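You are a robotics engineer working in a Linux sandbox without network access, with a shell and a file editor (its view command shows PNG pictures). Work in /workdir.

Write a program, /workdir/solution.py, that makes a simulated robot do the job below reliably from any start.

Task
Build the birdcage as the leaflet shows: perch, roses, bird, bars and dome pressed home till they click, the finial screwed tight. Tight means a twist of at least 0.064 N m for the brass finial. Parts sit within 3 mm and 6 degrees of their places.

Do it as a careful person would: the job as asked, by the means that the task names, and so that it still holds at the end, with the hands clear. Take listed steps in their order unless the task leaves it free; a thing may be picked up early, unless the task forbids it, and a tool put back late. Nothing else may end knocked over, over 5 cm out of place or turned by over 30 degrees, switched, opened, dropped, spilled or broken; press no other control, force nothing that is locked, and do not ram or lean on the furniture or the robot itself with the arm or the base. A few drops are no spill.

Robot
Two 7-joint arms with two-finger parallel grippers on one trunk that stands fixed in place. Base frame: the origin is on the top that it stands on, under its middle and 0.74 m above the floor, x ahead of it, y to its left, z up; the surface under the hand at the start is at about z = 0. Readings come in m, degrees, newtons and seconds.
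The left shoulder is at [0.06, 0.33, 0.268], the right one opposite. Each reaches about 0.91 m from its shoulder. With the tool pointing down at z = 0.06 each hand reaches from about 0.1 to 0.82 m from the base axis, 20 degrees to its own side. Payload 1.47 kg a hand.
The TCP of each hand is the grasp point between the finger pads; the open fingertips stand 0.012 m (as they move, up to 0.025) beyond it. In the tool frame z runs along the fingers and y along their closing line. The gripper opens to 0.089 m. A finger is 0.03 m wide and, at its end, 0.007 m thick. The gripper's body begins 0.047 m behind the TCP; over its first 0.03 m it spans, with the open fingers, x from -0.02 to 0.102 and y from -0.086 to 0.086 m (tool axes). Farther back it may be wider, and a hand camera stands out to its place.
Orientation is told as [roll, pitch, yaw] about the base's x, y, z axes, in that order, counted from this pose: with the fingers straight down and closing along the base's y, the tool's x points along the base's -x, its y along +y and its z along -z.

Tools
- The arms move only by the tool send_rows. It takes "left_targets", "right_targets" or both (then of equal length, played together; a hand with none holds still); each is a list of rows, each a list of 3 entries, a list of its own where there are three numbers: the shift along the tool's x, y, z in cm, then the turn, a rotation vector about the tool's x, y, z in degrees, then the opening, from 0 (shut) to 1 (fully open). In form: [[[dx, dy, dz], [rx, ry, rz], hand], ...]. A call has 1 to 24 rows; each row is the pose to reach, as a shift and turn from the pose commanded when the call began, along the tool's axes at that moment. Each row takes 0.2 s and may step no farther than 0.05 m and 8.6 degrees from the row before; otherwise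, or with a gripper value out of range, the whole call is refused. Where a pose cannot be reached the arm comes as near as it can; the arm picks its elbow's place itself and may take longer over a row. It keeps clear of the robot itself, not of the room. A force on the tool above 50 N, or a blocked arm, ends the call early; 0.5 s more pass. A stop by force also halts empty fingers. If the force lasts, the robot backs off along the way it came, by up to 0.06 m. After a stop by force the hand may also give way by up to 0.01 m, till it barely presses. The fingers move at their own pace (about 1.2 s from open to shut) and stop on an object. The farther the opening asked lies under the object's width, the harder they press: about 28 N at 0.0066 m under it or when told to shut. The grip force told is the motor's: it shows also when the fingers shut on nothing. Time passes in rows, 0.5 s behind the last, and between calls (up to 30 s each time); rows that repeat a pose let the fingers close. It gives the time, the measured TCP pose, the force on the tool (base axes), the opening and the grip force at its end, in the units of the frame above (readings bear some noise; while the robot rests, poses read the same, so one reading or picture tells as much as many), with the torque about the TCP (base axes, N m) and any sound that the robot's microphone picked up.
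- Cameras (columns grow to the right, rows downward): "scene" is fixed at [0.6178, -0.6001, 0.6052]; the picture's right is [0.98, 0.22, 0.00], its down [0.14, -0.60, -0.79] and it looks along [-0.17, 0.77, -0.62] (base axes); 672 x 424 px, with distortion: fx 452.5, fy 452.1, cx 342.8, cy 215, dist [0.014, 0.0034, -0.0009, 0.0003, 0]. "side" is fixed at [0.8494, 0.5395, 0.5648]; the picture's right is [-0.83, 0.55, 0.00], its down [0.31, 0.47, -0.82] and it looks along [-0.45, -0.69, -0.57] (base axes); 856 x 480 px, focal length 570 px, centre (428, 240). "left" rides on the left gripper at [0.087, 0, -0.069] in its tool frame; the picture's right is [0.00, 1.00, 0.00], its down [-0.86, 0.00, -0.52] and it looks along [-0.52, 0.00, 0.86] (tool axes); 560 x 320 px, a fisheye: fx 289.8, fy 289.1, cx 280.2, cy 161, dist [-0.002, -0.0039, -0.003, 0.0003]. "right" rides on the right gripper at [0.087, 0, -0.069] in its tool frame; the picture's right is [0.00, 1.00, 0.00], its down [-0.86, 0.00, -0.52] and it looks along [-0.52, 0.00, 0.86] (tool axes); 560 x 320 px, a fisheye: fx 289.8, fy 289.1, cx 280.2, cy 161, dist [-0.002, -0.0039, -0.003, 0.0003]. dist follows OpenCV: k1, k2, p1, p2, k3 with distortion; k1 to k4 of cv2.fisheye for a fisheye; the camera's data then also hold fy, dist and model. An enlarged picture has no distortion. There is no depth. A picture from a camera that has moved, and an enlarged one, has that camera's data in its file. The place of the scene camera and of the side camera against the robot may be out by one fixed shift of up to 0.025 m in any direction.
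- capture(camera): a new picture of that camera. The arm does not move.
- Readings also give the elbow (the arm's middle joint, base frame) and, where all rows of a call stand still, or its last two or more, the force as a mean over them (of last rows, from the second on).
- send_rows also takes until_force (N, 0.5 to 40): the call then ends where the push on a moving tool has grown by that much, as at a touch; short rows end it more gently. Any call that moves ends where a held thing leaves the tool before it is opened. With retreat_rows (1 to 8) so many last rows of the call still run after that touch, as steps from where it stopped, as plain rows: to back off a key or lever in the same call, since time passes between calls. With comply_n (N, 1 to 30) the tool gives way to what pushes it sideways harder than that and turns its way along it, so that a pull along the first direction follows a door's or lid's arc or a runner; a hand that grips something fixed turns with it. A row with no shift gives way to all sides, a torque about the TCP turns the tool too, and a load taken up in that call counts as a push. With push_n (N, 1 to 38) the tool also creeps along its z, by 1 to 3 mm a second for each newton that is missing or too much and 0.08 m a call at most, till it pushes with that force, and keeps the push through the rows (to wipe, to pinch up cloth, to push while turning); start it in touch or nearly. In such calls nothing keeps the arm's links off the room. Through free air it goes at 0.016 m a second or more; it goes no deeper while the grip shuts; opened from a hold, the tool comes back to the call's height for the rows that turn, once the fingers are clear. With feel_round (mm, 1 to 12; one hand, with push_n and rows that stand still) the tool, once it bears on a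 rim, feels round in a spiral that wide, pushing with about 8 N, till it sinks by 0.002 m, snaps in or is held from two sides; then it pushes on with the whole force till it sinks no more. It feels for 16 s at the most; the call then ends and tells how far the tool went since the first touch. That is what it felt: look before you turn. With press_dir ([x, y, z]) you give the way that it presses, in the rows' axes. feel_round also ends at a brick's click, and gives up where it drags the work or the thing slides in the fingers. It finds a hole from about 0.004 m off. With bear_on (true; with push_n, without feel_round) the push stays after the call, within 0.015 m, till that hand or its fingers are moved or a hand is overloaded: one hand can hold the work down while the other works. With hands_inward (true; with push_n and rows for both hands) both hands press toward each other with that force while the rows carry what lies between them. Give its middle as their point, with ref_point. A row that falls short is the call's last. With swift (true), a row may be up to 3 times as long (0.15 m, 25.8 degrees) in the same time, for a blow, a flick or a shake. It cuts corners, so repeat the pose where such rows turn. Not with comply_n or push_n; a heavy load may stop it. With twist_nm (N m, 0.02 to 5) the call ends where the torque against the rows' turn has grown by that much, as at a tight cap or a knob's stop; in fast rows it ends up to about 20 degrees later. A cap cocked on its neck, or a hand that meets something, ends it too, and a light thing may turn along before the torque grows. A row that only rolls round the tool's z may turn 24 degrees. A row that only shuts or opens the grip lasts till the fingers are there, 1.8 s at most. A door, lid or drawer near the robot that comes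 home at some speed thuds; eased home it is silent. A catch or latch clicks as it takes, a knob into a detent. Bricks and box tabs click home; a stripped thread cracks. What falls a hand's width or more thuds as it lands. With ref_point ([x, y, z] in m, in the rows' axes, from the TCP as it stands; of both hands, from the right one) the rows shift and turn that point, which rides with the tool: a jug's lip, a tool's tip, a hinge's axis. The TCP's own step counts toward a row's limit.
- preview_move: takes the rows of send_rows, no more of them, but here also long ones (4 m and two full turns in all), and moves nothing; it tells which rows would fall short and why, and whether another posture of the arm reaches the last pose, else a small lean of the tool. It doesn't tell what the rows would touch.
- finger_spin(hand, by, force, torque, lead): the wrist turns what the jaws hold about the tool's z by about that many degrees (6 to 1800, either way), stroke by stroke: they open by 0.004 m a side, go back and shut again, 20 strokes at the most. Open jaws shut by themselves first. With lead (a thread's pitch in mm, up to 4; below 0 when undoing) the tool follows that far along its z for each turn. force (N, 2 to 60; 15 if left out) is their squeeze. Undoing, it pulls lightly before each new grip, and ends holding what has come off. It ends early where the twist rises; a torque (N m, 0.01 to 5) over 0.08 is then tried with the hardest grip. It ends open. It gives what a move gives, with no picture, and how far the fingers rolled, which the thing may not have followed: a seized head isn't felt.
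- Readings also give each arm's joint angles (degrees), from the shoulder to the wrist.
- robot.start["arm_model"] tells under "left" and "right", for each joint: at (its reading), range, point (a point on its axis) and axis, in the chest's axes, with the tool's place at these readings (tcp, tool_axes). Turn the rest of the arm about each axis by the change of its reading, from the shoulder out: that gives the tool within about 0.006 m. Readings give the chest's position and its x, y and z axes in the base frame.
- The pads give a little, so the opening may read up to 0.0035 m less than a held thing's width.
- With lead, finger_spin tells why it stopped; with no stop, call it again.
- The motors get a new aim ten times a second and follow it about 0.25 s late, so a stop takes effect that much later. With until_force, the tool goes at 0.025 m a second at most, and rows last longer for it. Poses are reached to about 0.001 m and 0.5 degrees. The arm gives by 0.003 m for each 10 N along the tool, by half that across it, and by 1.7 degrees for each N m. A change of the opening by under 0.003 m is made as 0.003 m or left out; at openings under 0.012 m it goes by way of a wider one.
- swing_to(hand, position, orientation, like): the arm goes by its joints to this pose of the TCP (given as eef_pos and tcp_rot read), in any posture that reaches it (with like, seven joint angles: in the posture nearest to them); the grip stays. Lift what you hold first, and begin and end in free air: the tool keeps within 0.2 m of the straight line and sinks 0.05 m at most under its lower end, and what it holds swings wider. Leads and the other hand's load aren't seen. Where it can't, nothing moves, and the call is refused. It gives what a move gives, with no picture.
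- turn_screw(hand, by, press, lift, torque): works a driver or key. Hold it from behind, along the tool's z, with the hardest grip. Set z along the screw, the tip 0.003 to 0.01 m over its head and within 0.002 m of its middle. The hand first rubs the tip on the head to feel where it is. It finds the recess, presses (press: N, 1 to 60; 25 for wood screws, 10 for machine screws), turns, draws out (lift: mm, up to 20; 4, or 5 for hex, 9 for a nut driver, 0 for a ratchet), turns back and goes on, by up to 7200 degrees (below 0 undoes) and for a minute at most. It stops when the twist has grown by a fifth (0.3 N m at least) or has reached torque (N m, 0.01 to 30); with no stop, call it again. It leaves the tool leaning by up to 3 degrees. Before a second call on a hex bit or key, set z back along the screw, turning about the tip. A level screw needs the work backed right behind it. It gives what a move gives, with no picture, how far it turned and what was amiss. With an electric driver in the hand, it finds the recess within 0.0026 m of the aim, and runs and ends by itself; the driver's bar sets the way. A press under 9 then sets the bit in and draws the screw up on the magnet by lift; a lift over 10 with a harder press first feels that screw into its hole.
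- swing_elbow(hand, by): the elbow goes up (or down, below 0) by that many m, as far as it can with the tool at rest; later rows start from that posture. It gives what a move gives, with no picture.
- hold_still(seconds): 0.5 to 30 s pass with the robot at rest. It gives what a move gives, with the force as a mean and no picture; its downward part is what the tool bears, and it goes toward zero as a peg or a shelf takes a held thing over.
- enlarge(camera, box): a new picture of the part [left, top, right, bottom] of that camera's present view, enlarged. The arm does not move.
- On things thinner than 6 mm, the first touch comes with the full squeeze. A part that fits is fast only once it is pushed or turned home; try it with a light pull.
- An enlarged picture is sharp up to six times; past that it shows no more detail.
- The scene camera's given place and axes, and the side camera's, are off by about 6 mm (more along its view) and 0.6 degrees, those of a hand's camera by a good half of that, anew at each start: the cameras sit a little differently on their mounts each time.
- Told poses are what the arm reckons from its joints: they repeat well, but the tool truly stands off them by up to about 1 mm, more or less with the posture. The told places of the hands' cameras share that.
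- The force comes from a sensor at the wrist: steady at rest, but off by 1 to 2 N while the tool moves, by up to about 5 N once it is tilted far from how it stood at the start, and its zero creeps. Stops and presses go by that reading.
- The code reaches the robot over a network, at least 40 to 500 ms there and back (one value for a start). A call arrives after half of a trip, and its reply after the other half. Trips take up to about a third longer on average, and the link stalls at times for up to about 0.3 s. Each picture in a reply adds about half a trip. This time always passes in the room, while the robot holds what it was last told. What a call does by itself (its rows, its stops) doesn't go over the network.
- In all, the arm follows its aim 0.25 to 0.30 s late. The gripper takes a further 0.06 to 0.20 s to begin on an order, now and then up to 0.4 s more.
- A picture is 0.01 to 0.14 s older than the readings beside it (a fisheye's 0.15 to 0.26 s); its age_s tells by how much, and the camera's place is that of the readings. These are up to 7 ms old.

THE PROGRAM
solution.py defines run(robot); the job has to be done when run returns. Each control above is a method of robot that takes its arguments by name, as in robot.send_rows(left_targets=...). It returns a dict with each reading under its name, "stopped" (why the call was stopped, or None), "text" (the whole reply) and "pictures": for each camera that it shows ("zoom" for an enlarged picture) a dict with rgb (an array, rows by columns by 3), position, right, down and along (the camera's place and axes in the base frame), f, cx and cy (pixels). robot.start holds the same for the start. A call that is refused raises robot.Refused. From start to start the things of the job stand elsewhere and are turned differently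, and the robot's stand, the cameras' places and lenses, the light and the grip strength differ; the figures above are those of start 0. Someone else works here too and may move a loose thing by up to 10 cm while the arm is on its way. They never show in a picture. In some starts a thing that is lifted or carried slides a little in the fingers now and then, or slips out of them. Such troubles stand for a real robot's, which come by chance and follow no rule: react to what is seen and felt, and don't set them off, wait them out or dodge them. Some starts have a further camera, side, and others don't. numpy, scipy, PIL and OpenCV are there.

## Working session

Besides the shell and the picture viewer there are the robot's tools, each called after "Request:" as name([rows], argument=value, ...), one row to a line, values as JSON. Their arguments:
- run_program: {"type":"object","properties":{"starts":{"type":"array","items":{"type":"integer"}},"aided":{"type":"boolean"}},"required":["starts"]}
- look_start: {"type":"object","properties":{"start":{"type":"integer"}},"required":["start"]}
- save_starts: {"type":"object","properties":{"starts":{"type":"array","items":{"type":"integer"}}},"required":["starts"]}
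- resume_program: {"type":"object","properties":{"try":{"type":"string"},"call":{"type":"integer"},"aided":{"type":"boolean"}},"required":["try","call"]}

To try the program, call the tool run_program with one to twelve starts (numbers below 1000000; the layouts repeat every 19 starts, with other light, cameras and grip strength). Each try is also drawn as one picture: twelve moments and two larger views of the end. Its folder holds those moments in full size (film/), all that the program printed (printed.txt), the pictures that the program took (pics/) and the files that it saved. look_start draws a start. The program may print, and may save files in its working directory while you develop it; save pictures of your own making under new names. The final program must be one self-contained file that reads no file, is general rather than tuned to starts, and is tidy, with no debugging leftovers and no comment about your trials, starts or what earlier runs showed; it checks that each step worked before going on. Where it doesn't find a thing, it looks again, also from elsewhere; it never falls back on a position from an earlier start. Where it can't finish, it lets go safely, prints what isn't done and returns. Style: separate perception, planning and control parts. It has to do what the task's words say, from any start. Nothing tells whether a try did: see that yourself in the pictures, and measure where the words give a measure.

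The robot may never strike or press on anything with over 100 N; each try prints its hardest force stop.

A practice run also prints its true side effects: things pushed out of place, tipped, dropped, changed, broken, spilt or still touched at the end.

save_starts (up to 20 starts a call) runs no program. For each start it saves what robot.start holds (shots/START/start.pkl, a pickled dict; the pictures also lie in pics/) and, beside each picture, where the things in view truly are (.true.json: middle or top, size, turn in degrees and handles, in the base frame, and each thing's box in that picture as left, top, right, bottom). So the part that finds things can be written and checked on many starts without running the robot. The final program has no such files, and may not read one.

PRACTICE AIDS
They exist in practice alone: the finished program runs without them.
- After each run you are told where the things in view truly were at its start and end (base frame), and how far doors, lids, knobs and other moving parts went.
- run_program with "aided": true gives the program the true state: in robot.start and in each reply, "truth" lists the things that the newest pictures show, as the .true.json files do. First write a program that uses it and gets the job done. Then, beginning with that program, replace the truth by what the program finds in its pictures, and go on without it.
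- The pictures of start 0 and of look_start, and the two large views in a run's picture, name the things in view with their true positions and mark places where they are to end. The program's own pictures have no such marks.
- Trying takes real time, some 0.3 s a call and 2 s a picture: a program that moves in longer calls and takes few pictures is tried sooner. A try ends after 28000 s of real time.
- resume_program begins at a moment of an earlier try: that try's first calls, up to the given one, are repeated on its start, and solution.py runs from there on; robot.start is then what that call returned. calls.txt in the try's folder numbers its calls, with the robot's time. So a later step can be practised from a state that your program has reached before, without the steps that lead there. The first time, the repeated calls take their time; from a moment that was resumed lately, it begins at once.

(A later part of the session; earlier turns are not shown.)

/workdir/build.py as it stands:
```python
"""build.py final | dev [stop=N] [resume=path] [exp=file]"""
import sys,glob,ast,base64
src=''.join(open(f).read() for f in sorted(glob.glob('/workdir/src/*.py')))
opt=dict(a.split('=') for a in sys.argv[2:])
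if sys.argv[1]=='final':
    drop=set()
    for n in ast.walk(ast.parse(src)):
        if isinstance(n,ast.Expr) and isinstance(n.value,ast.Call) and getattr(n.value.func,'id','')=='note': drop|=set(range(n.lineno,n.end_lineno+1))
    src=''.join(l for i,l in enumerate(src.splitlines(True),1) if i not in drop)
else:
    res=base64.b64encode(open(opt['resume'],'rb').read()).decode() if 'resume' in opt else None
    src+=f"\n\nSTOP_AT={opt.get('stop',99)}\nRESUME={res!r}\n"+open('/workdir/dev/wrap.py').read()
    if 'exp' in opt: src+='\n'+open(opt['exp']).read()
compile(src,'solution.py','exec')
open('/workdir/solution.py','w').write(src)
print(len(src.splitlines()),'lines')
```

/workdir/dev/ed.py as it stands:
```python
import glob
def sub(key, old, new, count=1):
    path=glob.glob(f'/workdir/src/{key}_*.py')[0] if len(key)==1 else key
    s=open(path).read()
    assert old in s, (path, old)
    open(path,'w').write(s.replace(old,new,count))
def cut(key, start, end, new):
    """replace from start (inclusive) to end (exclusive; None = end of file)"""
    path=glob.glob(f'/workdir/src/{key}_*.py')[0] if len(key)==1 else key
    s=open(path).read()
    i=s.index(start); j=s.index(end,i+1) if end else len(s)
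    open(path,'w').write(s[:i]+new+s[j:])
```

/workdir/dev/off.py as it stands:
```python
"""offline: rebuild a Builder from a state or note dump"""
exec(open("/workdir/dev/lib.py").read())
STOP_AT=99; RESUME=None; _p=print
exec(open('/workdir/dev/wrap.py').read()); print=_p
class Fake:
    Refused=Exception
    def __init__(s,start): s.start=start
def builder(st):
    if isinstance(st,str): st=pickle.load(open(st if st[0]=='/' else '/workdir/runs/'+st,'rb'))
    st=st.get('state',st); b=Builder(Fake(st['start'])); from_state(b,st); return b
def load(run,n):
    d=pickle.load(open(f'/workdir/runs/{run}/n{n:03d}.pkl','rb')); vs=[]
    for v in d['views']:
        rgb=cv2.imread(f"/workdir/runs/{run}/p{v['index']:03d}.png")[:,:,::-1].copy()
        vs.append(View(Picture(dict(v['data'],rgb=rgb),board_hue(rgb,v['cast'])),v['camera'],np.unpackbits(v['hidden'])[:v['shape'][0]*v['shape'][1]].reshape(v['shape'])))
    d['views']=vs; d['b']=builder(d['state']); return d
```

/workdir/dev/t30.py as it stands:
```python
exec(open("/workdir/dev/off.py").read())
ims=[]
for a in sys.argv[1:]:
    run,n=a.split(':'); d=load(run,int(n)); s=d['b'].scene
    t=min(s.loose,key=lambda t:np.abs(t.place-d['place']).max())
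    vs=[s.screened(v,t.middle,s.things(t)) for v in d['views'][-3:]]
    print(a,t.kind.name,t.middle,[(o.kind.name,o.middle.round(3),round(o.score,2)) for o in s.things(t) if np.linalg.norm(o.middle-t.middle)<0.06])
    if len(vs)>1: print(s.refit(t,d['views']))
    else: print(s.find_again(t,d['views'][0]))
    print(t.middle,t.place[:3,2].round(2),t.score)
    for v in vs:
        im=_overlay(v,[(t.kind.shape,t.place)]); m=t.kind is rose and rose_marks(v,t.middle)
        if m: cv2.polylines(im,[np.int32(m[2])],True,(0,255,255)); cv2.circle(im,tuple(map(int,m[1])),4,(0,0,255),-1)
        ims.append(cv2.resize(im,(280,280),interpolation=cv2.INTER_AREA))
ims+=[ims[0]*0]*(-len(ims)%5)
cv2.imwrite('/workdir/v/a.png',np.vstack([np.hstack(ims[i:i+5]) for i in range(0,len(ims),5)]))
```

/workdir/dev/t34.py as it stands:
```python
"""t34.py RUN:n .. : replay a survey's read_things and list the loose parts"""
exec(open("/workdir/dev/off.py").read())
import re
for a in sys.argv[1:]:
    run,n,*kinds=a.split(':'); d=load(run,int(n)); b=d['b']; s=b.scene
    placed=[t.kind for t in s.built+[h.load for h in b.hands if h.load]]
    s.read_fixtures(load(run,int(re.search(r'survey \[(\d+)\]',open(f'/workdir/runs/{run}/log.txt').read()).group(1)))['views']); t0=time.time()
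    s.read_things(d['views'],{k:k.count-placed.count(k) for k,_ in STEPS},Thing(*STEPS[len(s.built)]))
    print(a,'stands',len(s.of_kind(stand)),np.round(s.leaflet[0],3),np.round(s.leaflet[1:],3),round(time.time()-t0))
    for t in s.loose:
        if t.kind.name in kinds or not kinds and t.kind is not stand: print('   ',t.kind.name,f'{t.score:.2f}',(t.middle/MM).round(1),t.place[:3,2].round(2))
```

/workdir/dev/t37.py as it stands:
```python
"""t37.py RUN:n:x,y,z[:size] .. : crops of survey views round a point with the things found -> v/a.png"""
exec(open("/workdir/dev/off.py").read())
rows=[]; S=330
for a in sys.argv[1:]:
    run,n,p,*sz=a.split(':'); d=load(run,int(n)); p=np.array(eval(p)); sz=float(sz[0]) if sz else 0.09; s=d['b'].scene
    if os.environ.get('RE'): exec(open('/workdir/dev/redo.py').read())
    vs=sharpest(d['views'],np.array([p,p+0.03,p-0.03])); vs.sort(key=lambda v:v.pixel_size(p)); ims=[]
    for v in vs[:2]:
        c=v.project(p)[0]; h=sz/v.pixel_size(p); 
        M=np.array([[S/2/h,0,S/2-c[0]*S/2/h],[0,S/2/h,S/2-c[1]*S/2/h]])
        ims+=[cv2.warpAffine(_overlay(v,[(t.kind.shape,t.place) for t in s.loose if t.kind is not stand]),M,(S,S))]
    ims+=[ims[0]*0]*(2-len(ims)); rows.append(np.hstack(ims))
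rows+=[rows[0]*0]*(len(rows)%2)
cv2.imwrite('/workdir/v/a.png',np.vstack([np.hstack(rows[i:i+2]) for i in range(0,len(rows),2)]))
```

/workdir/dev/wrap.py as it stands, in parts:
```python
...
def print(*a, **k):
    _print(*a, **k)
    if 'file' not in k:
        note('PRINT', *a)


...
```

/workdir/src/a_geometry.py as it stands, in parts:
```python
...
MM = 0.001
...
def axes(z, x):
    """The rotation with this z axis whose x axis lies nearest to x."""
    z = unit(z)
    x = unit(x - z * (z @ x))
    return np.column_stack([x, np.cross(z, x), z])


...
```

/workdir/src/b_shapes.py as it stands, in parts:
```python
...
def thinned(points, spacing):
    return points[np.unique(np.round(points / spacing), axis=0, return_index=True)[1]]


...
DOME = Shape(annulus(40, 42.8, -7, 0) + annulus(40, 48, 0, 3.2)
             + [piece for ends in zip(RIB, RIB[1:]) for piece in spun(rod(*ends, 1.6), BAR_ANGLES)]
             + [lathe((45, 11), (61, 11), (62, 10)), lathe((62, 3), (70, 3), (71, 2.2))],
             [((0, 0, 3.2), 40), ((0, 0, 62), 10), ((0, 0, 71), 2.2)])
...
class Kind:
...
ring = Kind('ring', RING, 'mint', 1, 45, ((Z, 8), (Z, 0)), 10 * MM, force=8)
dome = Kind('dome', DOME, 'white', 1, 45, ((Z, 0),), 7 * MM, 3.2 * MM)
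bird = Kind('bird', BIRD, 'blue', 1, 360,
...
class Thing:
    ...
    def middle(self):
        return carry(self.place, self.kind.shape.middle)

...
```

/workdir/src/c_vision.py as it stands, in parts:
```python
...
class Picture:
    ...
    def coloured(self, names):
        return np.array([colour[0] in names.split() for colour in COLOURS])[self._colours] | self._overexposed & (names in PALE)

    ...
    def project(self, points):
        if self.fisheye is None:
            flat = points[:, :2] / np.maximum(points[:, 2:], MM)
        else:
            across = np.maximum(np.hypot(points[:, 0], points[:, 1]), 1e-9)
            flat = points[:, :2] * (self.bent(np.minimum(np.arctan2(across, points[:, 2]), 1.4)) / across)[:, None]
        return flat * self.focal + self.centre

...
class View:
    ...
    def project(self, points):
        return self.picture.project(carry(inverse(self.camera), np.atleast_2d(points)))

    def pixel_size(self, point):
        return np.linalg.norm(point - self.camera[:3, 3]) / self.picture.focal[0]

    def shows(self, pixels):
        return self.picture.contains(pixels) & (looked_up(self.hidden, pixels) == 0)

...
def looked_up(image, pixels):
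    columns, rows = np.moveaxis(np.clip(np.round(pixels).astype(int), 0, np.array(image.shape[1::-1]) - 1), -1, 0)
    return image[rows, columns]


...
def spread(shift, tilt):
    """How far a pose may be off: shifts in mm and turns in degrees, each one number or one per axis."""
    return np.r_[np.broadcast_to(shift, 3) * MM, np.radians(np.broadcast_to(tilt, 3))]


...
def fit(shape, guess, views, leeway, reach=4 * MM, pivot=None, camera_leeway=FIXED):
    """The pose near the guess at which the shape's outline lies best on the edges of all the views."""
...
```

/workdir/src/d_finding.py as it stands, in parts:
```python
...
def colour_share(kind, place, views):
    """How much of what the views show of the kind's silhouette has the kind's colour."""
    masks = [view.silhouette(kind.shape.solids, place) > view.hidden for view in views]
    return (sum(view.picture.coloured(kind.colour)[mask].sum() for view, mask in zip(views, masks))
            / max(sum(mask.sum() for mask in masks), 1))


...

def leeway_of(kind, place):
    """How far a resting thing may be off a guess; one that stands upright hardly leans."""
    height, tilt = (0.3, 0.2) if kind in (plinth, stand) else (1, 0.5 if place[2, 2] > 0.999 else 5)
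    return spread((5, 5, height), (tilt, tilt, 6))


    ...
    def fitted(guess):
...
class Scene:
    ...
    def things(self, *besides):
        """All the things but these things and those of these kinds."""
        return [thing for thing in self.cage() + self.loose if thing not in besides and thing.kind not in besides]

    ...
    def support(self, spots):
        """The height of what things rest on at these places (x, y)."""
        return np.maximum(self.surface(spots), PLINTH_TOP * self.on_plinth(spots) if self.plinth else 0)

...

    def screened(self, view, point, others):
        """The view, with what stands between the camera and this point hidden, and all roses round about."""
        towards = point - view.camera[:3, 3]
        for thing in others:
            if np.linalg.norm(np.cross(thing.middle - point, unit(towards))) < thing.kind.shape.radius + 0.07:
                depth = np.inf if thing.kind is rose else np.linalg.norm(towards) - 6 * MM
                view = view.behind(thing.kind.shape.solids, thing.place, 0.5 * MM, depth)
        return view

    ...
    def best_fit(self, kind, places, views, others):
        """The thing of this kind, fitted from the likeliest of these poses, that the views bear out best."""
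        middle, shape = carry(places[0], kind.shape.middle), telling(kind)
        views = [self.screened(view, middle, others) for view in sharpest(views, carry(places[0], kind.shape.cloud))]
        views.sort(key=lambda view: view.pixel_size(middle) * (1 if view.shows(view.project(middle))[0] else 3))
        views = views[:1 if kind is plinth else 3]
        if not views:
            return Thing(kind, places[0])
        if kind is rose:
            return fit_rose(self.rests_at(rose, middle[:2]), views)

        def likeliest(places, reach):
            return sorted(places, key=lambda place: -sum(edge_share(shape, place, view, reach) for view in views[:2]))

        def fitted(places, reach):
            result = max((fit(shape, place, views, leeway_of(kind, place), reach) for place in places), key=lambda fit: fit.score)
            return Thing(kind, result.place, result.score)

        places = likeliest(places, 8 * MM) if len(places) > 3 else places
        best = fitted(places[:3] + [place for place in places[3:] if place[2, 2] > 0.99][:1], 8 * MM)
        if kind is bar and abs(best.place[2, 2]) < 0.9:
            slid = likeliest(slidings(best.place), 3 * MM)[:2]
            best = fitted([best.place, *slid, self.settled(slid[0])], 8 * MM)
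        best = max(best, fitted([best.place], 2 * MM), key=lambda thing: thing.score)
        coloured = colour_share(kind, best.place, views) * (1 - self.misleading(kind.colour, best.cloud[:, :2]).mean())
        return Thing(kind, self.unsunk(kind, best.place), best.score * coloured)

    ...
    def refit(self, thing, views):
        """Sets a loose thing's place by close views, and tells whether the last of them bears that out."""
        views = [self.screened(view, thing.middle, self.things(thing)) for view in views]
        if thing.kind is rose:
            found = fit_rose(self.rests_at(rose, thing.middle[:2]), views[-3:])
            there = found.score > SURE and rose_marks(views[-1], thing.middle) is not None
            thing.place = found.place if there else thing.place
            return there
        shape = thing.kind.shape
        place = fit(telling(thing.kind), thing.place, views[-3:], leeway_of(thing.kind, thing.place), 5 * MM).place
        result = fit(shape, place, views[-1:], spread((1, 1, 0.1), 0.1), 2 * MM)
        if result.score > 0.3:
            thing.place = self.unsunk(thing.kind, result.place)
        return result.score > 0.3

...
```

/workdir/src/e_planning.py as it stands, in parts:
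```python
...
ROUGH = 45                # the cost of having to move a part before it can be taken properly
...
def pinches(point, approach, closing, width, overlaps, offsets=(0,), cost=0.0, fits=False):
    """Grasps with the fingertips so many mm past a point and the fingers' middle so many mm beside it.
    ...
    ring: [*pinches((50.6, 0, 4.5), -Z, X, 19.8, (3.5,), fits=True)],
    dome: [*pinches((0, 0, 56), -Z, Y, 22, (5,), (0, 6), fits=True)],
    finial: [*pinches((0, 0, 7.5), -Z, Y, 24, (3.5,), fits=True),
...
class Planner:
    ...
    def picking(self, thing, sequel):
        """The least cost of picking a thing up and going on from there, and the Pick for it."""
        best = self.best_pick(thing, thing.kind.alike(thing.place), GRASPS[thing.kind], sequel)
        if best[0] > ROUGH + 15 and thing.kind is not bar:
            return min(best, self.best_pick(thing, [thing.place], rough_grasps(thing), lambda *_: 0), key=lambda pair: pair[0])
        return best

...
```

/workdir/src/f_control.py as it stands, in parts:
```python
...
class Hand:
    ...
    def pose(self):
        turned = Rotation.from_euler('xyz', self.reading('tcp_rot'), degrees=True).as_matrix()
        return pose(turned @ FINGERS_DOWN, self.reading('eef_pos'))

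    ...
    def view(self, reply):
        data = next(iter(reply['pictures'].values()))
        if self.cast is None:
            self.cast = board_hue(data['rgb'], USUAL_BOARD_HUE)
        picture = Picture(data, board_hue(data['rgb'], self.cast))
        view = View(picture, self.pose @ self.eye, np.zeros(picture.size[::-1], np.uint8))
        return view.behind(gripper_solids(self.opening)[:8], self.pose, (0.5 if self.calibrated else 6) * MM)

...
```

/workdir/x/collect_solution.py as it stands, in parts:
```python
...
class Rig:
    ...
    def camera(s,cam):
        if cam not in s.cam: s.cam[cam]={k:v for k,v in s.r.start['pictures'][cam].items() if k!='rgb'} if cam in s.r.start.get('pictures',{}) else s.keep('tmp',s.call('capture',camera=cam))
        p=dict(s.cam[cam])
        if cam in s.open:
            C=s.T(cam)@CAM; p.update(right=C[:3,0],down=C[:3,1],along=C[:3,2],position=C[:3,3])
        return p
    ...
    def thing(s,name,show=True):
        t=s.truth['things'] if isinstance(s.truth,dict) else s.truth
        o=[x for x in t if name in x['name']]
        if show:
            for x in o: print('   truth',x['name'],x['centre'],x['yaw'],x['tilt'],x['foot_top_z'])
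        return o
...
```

```bash
cd /workdir; PYTHONPATH=dev python3 - <<'E'
from ed import *
sub('d','''def leeway_of(kind, place):''','''def tumbled(kind, point, views):
    """Poses near a point, in any attitude, that lay the kind on its colour in all the views; found by trial and selection."""
    chance, cloud = np.random.default_rng(0), thinned(kind.shape.cloud, kind.shape.radius / 6) - kind.shape.middle
    maps = [cv2.GaussianBlur(np.float32(np.where(view.hidden, 0.6, view.picture.coloured(kind.colour))), (0, 0),
                             1.5 * MM / view.pixel_size(point)) for view in views]
    turns, middles = Rotation.from_quat(chance.normal(size=(300, 4))), np.tile(point, (300, 1))
    for stray, kept in zip(np.geomspace(1, 0.15, 10), np.geomspace(200, 24, 10).astype(int)):
        strays = chance.normal(size=(len(turns), 12, 6)) * spread(6, 20) * stray * (np.arange(12) > 0)[:, None]
        turns = Rotation.from_rotvec(strays[..., 3:].reshape(-1, 3)) * turns[np.repeat(np.arange(len(turns)), 12)]
        middles = (middles[:, None] + strays[..., :3]).reshape(-1, 3)
        points = (cloud @ turns.inv().as_matrix() + middles[:, None]).reshape(-1, 3)
        suits = sum(looked_up(image, view.project(points)) for image, view in zip(maps, views)).reshape(-1, 12, len(cloud)).mean(2)
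        best = (12 * np.arange(len(suits)) + suits.argmax(1))[np.argsort(-suits.max(1))[:kept]]
        turns, middles = turns[best], middles[best]
    return [pose(turned, middle) @ pose(position=-kind.shape.middle) for turned, middle in zip(turns.as_matrix(), middles)]


def leeway_of(kind, place):''')
sub('d','''        def fitted(places, reach):
            result = max((fit(shape, place, views, leeway_of(kind, place), reach) for place in places), key=lambda fit: fit.score)
''','''        def fitted(places, reach, leeway=None):
            result = max((fit(shape, place, views, leeway_of(kind, place) if leeway is None else leeway, reach) for place in places),
                         key=lambda fit: fit.score)
''')
sub('d','''        best = max(best, fitted([best.place], 2 * MM), key=lambda thing: thing.score)
''','''        if kind in (bird, finial, perch) and best.score < 0.6 and len(views) > 1 and colour_share(kind, best.place, views) > 0.3:
            leaning = fitted(likeliest(tumbled(kind, middle, views), 2 * MM)[:3], 3 * MM, spread(3, 8))
            best = leaning if leaning.score > best.score + 0.1 else best
        best = max(best, fitted([best.place], 2 * MM), key=lambda thing: thing.score)
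''')
E
python3 build.py dev; cd dev; python3 t34.py 031_start89:34:bird 031_start89:36:bird 031_start89:38:bird 031_start89:41:bird 031_start89:49:bird 031_start89:52:bird; grep -A14 'survey \[034\]' ../runs/031_start89/log.txt | grep bird
```

```text
2277 lines
031_start89:34:bird stands 12 [0.    0.261] [-0.21   0.208] 4
    bird 0.48 [414.4   3.3  38.9] [0.5  0.85 0.12]
031_start89:36:bird stands 12 [0.    0.261] [-0.21   0.208] 8
    bird 0.45 [413.5   1.2  39.3] [ 0.14  0.96 -0.23]
031_start89:38:bird stands 12 [0.    0.261] [-0.21   0.208] 3
    bird 0.53 [414.1   1.1  38.4] [0.52 0.83 0.22]
031_start89:41:bird stands 12 [0.    0.261] [-0.21   0.208] 3
    bird 0.43 [414.7   4.9  36.9] [0.5  0.86 0.08]
031_start89:49:bird stands 12 [0.    0.261] [-0.21   0.208] 8
    bird 0.30 [408.5   1.7  40.6] [-0.25  0.92 -0.3 ]
031_start89:52:bird stands 12 [0.    0.261] [-0.21   0.208] 4
    bird 0.42 [408.3   1.7  40.2] [-0.17  0.91 -0.37]
        bird 0.21 [411.7  -2.1  53.2] [0. 0. 1.]
```

```bash
cd /workdir/dev; cat redo.py; RE=1 python3 t37.py 031_start89:34:0.41,0,0.04:0.045 031_start89:36:0.41,0,0.04:0.045 031_start89:38:0.41,0,0.04:0.045 031_start89:41:0.41,0,0.04:0.045 031_start89:49:0.41,0,0.04:0.045 031_start89:52:0.41,0,0.04:0.045
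```

```text
import re
b=d['b']; placed=[t.kind for t in s.built+[h.load for h in b.hands if h.load]]
s.read_fixtures(load(run,int(re.search(r'survey \[(\d+)\]',open(f'/workdir/runs/{run}/log.txt').read()).group(1)))['views'])
s.read_things(d['views'],{k:k.count-placed.count(k) for k,_ in STEPS},Thing(*STEPS[len(s.built)]))
print(a,[(t.kind.name,round(float(t.score),2),(t.middle/MM).round().tolist()) for t in s.loose if t.kind is not stand])
031_start89:34:0.41,0,0.04:0.045 [('ring', 0.6, [475.0, -205.0, 25.0]), ('dome', 0.82, [431.0, 202.0, 51.0]), ('bird', 0.48, [414.0, 3.0, 39.0]), ('finial', 0.55, [266.0, 291.0, 14.0]), ('bar', 0.75, [345.0, -260.0, 75.0]), ('bar', 0.73, [345.0, 170.0, 75.0]), ('bar', 0.72, [345.0, -215.0, 74.0]), ('bar', 0.71, [345.0, -170.0, 75.0]), ('bar', 0.69, [345.0, 215.0, 75.0]), ('bar', 0.69, [345.0, -125.0, 75.0]), ('bar', 0.66, [344.0, 260.0, 75.0]), ('bar', 0.66, [345.0, 125.0, 76.0])]
031_start89:36:0.41,0,0.04:0.045 [('ring', 0.63, [475.0, -204.0, 24.0]), ('dome', 0.76, [430.0, 203.0, 52.0]), ('bird', 0.45, [414.0, 1.0, 39.0]), ('finial', 0.59, [266.0, 290.0, 14.0]), ('bar', 0.67, [345.0, -170.0, 75.0]), ('bar', 0.64, [345.0, -215.0, 75.0]), ('bar', 0.62, [344.0, 170.0, 75.0]), ('bar', 0.61, [345.0, 125.0, 76.0]), ('bar', 0.6, [344.0, 259.0, 75.0]), ('bar', 0.6, [345.0, -125.0, 76.0]), ('bar', 0.54, [344.0, 215.0, 75.0]), ('bar', 0.5, [344.0, -260.0, 75.0])]
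031_start89:38:0.41,0,0.04:0.045 [('ring', 0.58, [475.0, -205.0, 25.0]), ('dome', 0.77, [430.0, 203.0, 50.0]), ('bird', 0.53, [414.0, 1.0, 38.0]), ('finial', 0.51, [266.0, 291.0, 14.0]), ('bar', 0.81, [345.0, -125.0, 75.0]), ('bar', 0.8, [345.0, 215.0, 75.0]), ('bar', 0.8, [345.0, -215.0, 75.0]), ('bar', 0.77, [345.0, -170.0, 75.0]), ('bar', 0.76, [345.0, 170.0, 75.0]), ('bar', 0.73, [345.0, 125.0, 75.0]), ('bar', 0.72, [345.0, -260.0, 75.0]), ('bar', 0.65, [345.0, 260.0, 75.0])]
031_start89:41:0.41,0,0.04:0.045 [('ring', 0.59, [475.0, -205.0, 25.0]), ('dome', 0.83, [431.0, 202.0, 51.0]), ('bird', 0.43, [415.0, 5.0, 37.0]), ('finial', 0.55, [266.0, 291.0, 14.0]), ('bar', 0.75, [345.0, -216.0, 74.0]), ('bar', 0.74, [345.0, -261.0, 75.0]), ('bar', 0.74, [345.0, 170.0, 75.0]), ('bar', 0.7, [345.0, 215.0, 75.0]), ('bar', 0.7, [345.0, -170.0, 75.0]), ('bar', 0.7, [345.0, -125.0, 74.0]), ('bar', 0.69, [345.0, 260.0, 76.0]), ('bar', 0.65, [345.0, 125.0, 76.0])]
031_start89:49:0.41,0,0.04:0.045 [('ring', 0.6, [475.0, -205.0, 25.0]), ('dome', 0.83, [431.0, 202.0, 51.0]), ('bird', 0.3, [408.0, 2.0, 41.0]), ('finial', 0.55, [266.0, 291.0, 14.0]), ('bar', 0.75, [345.0, -260.0, 75.0]), ('bar', 0.74, [345.0, -215.0, 75.0]), ('bar', 0.72, [345.0, 170.0, 75.0]), ('bar', 0.71, [345.0, -170.0, 75.0]), ('bar', 0.69, [345.0, -125.0, 75.0]), ('bar', 0.67, [345.0, 125.0, 76.0]), ('bar', 0.65, [345.0, 260.0, 76.0]), ('bar', 0.63, [344.0, 215.0, 75.0])]
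031_start89:52:0.41,0,0.04:0.045 [('ring', 0.63, [475.0, -204.0, 23.0]), ('dome', 0.77, [430.0, 203.0, 52.0]), ('bird', 0.42, [408.0, 2.0, 40.0]), ('finial', 0.59, [266.0, 291.0, 14.0]), ('bar', 0.69, [345.0, -170.0, 75.0]), ('bar', 0.63, [345.0, -216.0, 75.0]), ('bar', 0.63, [344.0, 125.0, 76.0]), ('bar', 0.61, [344.0, 170.0, 75.0]), ('bar', 0.6, [344.0, 259.0, 75.0]), ('bar', 0.6, [345.0, -125.0, 76.0]), ('bar', 0.51, [344.0, 215.0, 75.0]), ('bar', 0.5, [345.0, -260.0, 75.0])]
```

View /workdir/v/a.png

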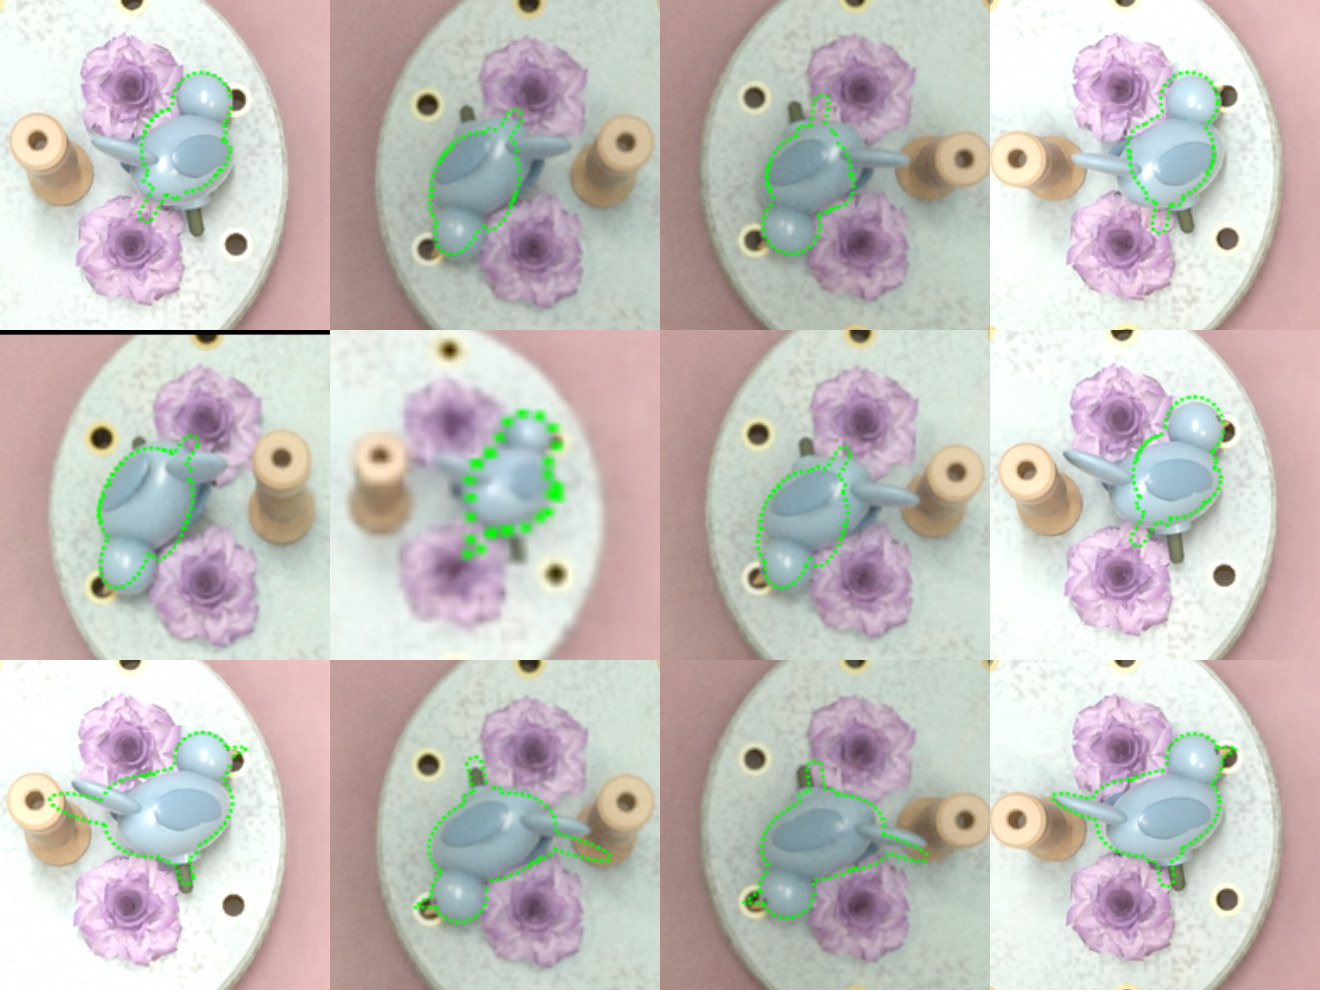

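```bash
cd /workdir; PYTHONPATH=dev python3 - <<'E'
from ed import *
cut('d','def tumbled(kind, point, views):','def leeway_of(kind, place):','''def tumbled(kind, point, views):
    """Poses near a point, in any attitude, in which the kind best covers its colour; found by trial and selection."""
    cell, chance = kind.shape.radius / 14, np.random.default_rng(0)
    cloud, grid = thinned(np.vstack(kind.shape.solids), cell) - kind.shape.middle, np.mgrid[-24:25, -24:25].reshape(2, -1).T
    planes = [axes(point - view.camera[:3, 3], X)[:, :2] for view in views]
    gains = [np.where(looked_up(view.picture.coloured(kind.colour), pixels), 1, -1.0 * view.shows(pixels))
             for view, plane in zip(views, planes) for pixels in [view.project(point + cell * grid @ plane.T)]]

    def gained(points, plane, gain):
        covered = np.zeros((len(points), len(grid)), bool)
        np.put_along_axis(covered, np.clip(points @ plane / cell + 24.5, 0, 48).astype(int) @ (49, 1), True, axis=1)
        return covered @ gain

    turns, shifts = Rotation.from_quat(chance.normal(size=(300, 4))), np.zeros((300, 3))
    for stray, kept in zip(np.geomspace(1, 0.15, 14), np.geomspace(150, 12, 14).astype(int)):
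        strays = chance.normal(size=(len(turns), 12, 6)) * spread(5, 20) * stray * (np.arange(12) > 0)[:, None]
        turns = Rotation.from_rotvec(strays[..., 3:].reshape(-1, 3)) * turns[np.repeat(np.arange(len(turns)), 12)]
        shifts = (shifts[:, None] + strays[..., :3]).reshape(-1, 3)
        points = cloud @ turns.inv().as_matrix() + shifts[:, None]
        suits = sum(gained(points, *pair) for pair in zip(planes, gains)).reshape(-1, 12)
        best = (12 * np.arange(len(suits)) + suits.argmax(1))[np.argsort(-suits.max(1))[:kept]]
        turns, shifts = turns[best], shifts[best]
    return [pose(turned, point + shift) @ pose(position=-kind.shape.middle) for turned, shift in zip(turns.as_matrix(), shifts)]


''')
E
grep -n 'def cut' -A12 dev/ed.py; grep -c 'def leeway_of' src/d_finding.py
python3 build.py dev; cd dev;  RE=1 python3 t37.py 031_start89:34:0.41,0,0.04:0.045 031_start89:36:0.41,0,0.04:0.045 031_start89:38:0.41,0,0.04:0.045 031_start89:41:0.41,0,0.04:0.045 031_start89:49:0.41,0,0.04:0.045 031_start89:52:0.41,0,0.04:0.045 | grep -o "('bird[^)]*)"
```

```text
7:def cut(key, start, end, new):
8-    """replace from start (inclusive) to end (exclusive; None = end of file)"""
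9-    path=glob.glob(f'/workdir/src/{key}_*.py')[0] if len(key)==1 else key
10-    s=open(path).read()
11-    i=s.index(start); j=s.index(end,i+1) if end else len(s)
12-    open(path,'w').write(s[:i]+new+s[j:])
1
2285 lines
('bird', 0.43, [412.0, -1.0, 50.0])
('bird', 0.48, [413.0, -1.0, 48.0])
('bird', 0.55, [413.0, 1.0, 47.0])
('bird', 0.57, [411.0, 1.0, 41.0])
('bird', 0.52, [411.0, 1.0, 45.0])
('bird', 0.55, [410.0, 1.0, 41.0])
```

View /workdir/v/a.png

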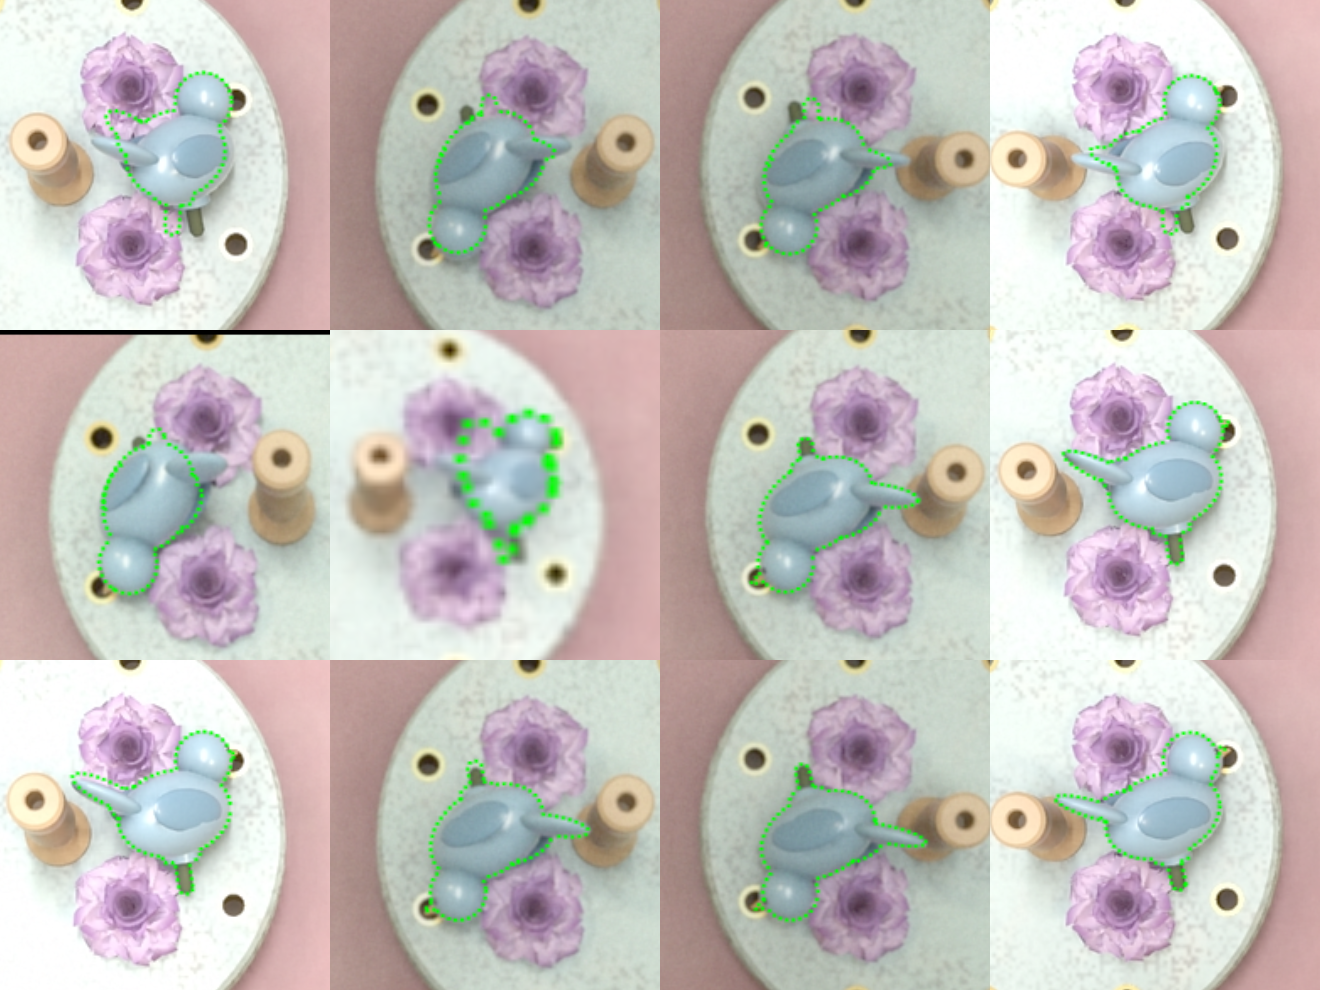

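```bash
cd /workdir; grep -n 'screened' src/*.py dev/*.py | cut -c1-150; PYTHONPATH=dev python3 - <<'E'
from ed import *
sub('d','''    def screened(self, view, point, others):
        """The view, with what stands between the camera and this point hidden, and all roses round about."""''','''    def screened(self, view, kind, point, others):
        """The view, with what stands between the camera and a thing at this point hidden; round a rose, all other roses."""''')
sub('d','np.inf if thing.kind is rose else','np.inf if thing.kind is kind is rose else')
sub('d','self.screened(view, middle, others)','self.screened(view, kind, middle, others)')
sub('d','self.screened(view, thing.middle, self.things(thing))','self.screened(view, thing.kind, thing.middle, self.things(thing))')
sub('d','def tumbled(kind, point, views):','def tumbled(kind, point, floor, views):')
sub('d','''        suits = sum(gained(points, *pair) for pair in zip(planes, gains)).reshape(-1, 12)
''','''        sunk = np.maximum(floor - point[2] - points[..., 2].min(1), 0) / cell
        suits = (sum(gained(points, *pair) for pair in zip(planes, gains)) - 5 * sunk ** 2).reshape(-1, 12)
''')
sub('d','tumbled(kind, middle, views)','tumbled(kind, middle, self.support(middle[:2]), views)')
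E
python3 build.py dev; cd dev;  RE=1 python3 t37.py 031_start89:34:0.41,0,0.04:0.045 031_start89:36:0.41,0,0.04:0.045 031_start89:38:0.41,0,0.04:0.045 031_start89:41:0.41,0,0.04:0.045 031_start89:49:0.41,0,0.04:0.045 031_start89:52:0.41,0,0.04:0.045 | grep -o "('bird[^)]*)"
```

```text
src/d_finding.py:283:    def screened(self, view, point, others):
src/d_finding.py:340:        views = [self.screened(view, middle, others) for view in sharpest(views, carry(places[0], kind.shape.cloud))]
src/d_finding.py:431:        views = [self.screened(view, thing.middle, self.things(thing)) for view in views]
dev/t30.py:6:    vs=[s.screened(v,t.middle,s.things(t)) for v in d['views'][-3:]]
2286 lines
('bird', 0.42, [414.0, -1.0, 45.0])
('bird', 0.47, [413.0, -1.0, 47.0])
('bird', 0.7, [413.0, -1.0, 43.0])
('bird', 0.63, [411.0, 1.0, 42.0])
('bird', 0.67, [411.0, 1.0, 42.0])
('bird', 0.58, [411.0, 1.0, 41.0])
```

View /workdir/v/a.png

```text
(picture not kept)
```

```bash
cd /workdir; PYTHONPATH=dev python3 - <<'E'
from ed import *
sub('d','fitted(likeliest(tumbled(kind, middle, self.support(middle[:2]), views), 2 * MM)[:3], 3 * MM, spread(3, 8))','fitted(tumbled(kind, middle, self.support(middle[:2]), views), 3 * MM, spread(3, 10))')
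sub('dev/t30.py','s.screened(v,t.middle,','s.screened(v,t.kind,t.middle,')
E
python3 build.py dev; cd dev; python3 t34.py 031_start89:34:bird 031_start89:36:bird 031_start89:38:bird 031_start89:41:bird 031_start89:49:bird 031_start89:52:bird; nproc; head -30 t24.py
```

```text
2286 lines
031_start89:34:bird stands 12 [0.    0.261] [-0.21   0.208] 4
    bird 0.42 [414.   -0.6  45.1] [0.07 0.88 0.47]
031_start89:36:bird stands 12 [0.    0.261] [-0.21   0.208] 5
    bird 0.48 [412.8  -1.2  46.7] [0.07 0.85 0.52]
031_start89:38:bird stands 12 [0.    0.261] [-0.21   0.208] 3
    bird 0.70 [412.8  -0.7  42.6] [-0.15  0.88  0.44]
031_start89:41:bird stands 12 [0.    0.261] [-0.21   0.208] 4
    bird 0.63 [411.1   0.9  42.2] [-0.13  0.92  0.36]
031_start89:49:bird stands 12 [0.    0.261] [-0.21   0.208] 4
    bird 0.66 [410.7   1.   42. ] [-0.13  0.92  0.36]
031_start89:52:bird stands 12 [0.    0.261] [-0.21   0.208] 5
    bird 0.58 [410.7   0.7  40.6] [-0.14  0.93  0.35]
2
"""survey regression: t24.py RUN... compares with shots truth"""
exec(open("/workdir/dev/off.py").read())
import json,re
NAMES={'ring':ring,'perch':perch,'bluebird':bird,'rose':rose,'bar':bar,'dome':dome,'finial':finial}
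def truth(start):
    out={}
    for f in glob.glob(f'/workdir/shots/{start%19}/pics/*.true.json')+glob.glob(f'/workdir/shots/{start%19}/*.true.json'):
        j=json.load(open(f))
        for t in (j if isinstance(j,list) else j.get('things',[])):
            k=NAMES.get(t['name'].split()[-1])
            if k: out[(k.name,tuple(t['centre']))]=(k,np.array(t['centre']))
    return list(out.values())
def first_survey(run): return int(re.search(r'survey \[(\d+)\]',open(f'/workdir/runs/{run}/log.txt').read()).group(1))
if __name__=='__main__':
  for run in sys.argv[1:]:
    run=os.path.basename(run.rstrip('/'))
    if 'survey [' not in open(f'/workdir/runs/{run}/log.txt').read(): continue
    d=load(run,first_survey(run)); s=d['b'].scene; views=d['views']; t0=time.time()
    vars(s).pop('table_edge',None); s.table=TABLE
    views=[replace(v,hidden=cv2.dilate(v.hidden,np.ones((1,1) if int(run[:3])>26 else (25,25) if v.picture.fisheye is not None else (71,71)))) for v in views]
    s.read_fixtures(views); s.read_things(views,{k:k.count for k,_ in STEPS},Thing(*STEPS[len(s.built)]))
    tr=truth(int(run.split('start')[1])); out=[]; used=set(); worst={}
    for k,c in tr:
        m=min(s.of_kind(k),key=lambda t:np.linalg.norm(t.middle-c),default=None)
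        e=np.linalg.norm(m.middle-c) if m else 9
        if e>0.008: out.append(f'MISS {k.name} {c} {e:.3f}')
        else: used.add(m); worst[k.name]=min(worst.get(k.name,1),round(float(m.score),2))
    out+=[f'FALSE {t.kind.name} {t.middle.round(3)} {t.score:.2f}' for t in s.loose if t not in used and t.kind is not stand]
    print(run,f'{time.time()-t0:.0f}s',len(tr),'stands',len(s.of_kind(stand)),' '.join(f'{k}:{v}' for k,v in sorted(worst.items())),out)
```

```bash
cd /workdir; python3 - <<'E'
import glob,re
for f in sorted(glob.glob('runs/*/log.txt')):
    L=open(f).read().splitlines(); last=None; prev=[]
    if int(f[5:8])<20: continue
    for i,l in enumerate(L):
        p=l.split()
        if len(p)<4 or not p[0].isdigit(): continue
        if p[3]=='grasp': last=float(p[1]); prev=[]
        if p[3] in('gauge','sight','handover','peck','route'): prev.append(p[3][0])
        if 'slipped out' in l: print(f[5:-8],p[5],'t-grasp',round(float(p[1])-(last or 0),1),''.join(prev))
E
```

```text
020_start18 the t-grasp 6.9 r
023_start18 the t-grasp 21.3 rrrrr
023_start7 the t-grasp 203.3 rrrrrgrrrspppppppppppppprrrrrgrrrsp
024_start10 bar t-grasp 17.5 rrrr
024_start10 finial t-grasp 6.9 r
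027_start32 rose t-grasp 48.7 rrrrrgrrrrrrr
028_start39 rose t-grasp 30.6 rrrrrgrr
028_start39 rose t-grasp 5.7 r
028_start46 perch t-grasp 129.2 rrrrrrgrrrspppppppppppppprrrrrgrr
028_start47 rose t-grasp 18.1 rrrr
029_start53 rose t-grasp 5.0 r
029_start56 rose t-grasp 18.1 rrrr
029_start56 rose t-grasp 1.1 
029_start56 rose t-grasp 1.0 
029_start56 rose t-grasp 1.1 
029_start56 rose t-grasp 1.2 
029_start56 rose t-grasp 1.7 
029_start58 perch t-grasp 4.4 r
029_start58 rose t-grasp 7.5 r
030_start59 bird t-grasp 5.4 r
030_start62 bar t-grasp 1.9 
030_start65 rose t-grasp 1.0 
031_start87 perch t-grasp 1.1 
031_start92 rose t-grasp 11.5 r
```

```bash
cd /workdir/dev; cat > t39.py <<'E'
exec(open("/workdir/dev/off.py").read())
from scipy.spatial import ConvexHull
P=np.vstack(DOME.solids)
for ang in range(80,180,4):
    up=np.array([np.sin(np.radians(ang)),0,np.cos(np.radians(ang))])
    print(ang,[round((np.array([0,0,z*MM])@up-(P@up).min())/MM,1) for z in (10,15,20,25,32)])
E
python3 t39.py
```

```text
80 [np.float64(49.0), np.float64(49.9), np.float64(50.7), np.float64(51.6), np.float64(52.8)]
84 [np.float64(48.8), np.float64(49.3), np.float64(49.8), np.float64(50.4), np.float64(51.1)]
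88 [np.float64(48.3), np.float64(48.5), np.float64(48.7), np.float64(48.8), np.float64(49.1)]
92 [np.float64(47.7), np.float64(47.6), np.float64(47.4), np.float64(47.2), np.float64(47.0)]
96 [np.float64(47.0), np.float64(46.5), np.float64(46.0), np.float64(45.5), np.float64(44.7)]
100 [np.float64(46.1), np.float64(45.2), np.float64(44.4), np.float64(43.5), np.float64(42.3)]
104 [np.float64(44.9), np.float64(43.7), np.float64(42.5), np.float64(41.3), np.float64(39.6)]
108 [np.float64(43.5), np.float64(42.0), np.float64(40.5), np.float64(38.9), np.float64(36.8)]
112 [np.float64(42.0), np.float64(40.1), np.float64(38.2), np.float64(36.3), np.float64(33.7)]
116 [np.float64(40.9), np.float64(38.7), np.float64(36.5), np.float64(34.3), np.float64(31.2)]
120 [np.float64(40.5), np.float64(38.0), np.float64(35.5), np.float64(33.0), np.float64(29.5)]
124 [np.float64(40.5), np.float64(37.7), np.float64(34.9), np.float64(32.1), np.float64(28.2)]
128 [np.float64(40.4), np.float64(37.3), np.float64(34.2), np.float64(31.1), np.float64(26.8)]
132 [np.float64(42.5), np.float64(39.1), np.float64(35.8), np.float64(32.4), np.float64(27.7)]
136 [np.float64(45.4), np.float64(41.8), np.float64(38.2), np.float64(34.6), np.float64(29.6)]
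140 [np.float64(48.1), np.float64(44.3), np.float64(40.5), np.float64(36.7), np.float64(31.3)]
144 [np.float64(50.6), np.float64(46.6), np.float64(42.6), np.float64(38.5), np.float64(32.8)]
148 [np.float64(52.9), np.float64(48.7), np.float64(44.4), np.float64(40.2), np.float64(34.2)]
152 [np.float64(54.9), np.float64(50.5), np.float64(46.1), np.float64(41.6), np.float64(35.5)]
156 [np.float64(56.6), np.float64(52.1), np.float64(47.5), np.float64(42.9), np.float64(36.5)]
160 [np.float64(58.1), np.float64(53.4), np.float64(48.7), np.float64(44.0), np.float64(37.4)]
164 [np.float64(59.2), np.float64(54.4), np.float64(49.6), np.float64(44.8), np.float64(38.1)]
168 [np.float64(60.1), np.float64(55.2), np.float64(50.3), np.float64(45.5), np.float64(38.6)]
172 [np.float64(60.7), np.float64(55.8), np.float64(50.8), np.float64(45.9), np.float64(38.9)]
176 [np.float64(61.0), np.float64(56.0), np.float64(51.0), np.float64(46.0), np.float64(39.1)]
```

```bash
cd /workdir; PYTHONPATH=dev python3 - <<'E'
from ed import *
sub('b',"dome = Kind('dome', DOME, 'white', 1, 45, ((Z, 0),), 7 * MM","dome = Kind('dome', DOME, 'white', 1, 45, ((Z, 0), ((0.78, 0, -0.63), 0)), 7 * MM")
sub('e',"    dome: [*pinches((0, 0, 56), -Z, Y, 22, (5,), (0, 6), fits=True)],","    dome: [*pinches((0, 0, 56), -Z, Y, 22, (5,), (0, 6), fits=True), *pinches((42.5, 0, 0), Z, X, 10.9, (2.5,))],")
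sub('e',"if best[0] > ROUGH + 15 and thing.kind is not bar:","if best[0] > ROUGH + 15 and thing.kind not in (bar, ring, dome):")
E
python3 build.py dev; cd dev;  RE=1 python3 t37.py 031_start87:49:0.53,0.095,0.04:0.09 031_start87:52:0.53,0.095,0.04:0.09 | grep -o "('dome[^)]*)"
```

```text
2286 lines
('dome', 0.72, [530.0, 94.0, 39.0])
('dome', 0.73, [529.0, 94.0, 39.0])
```

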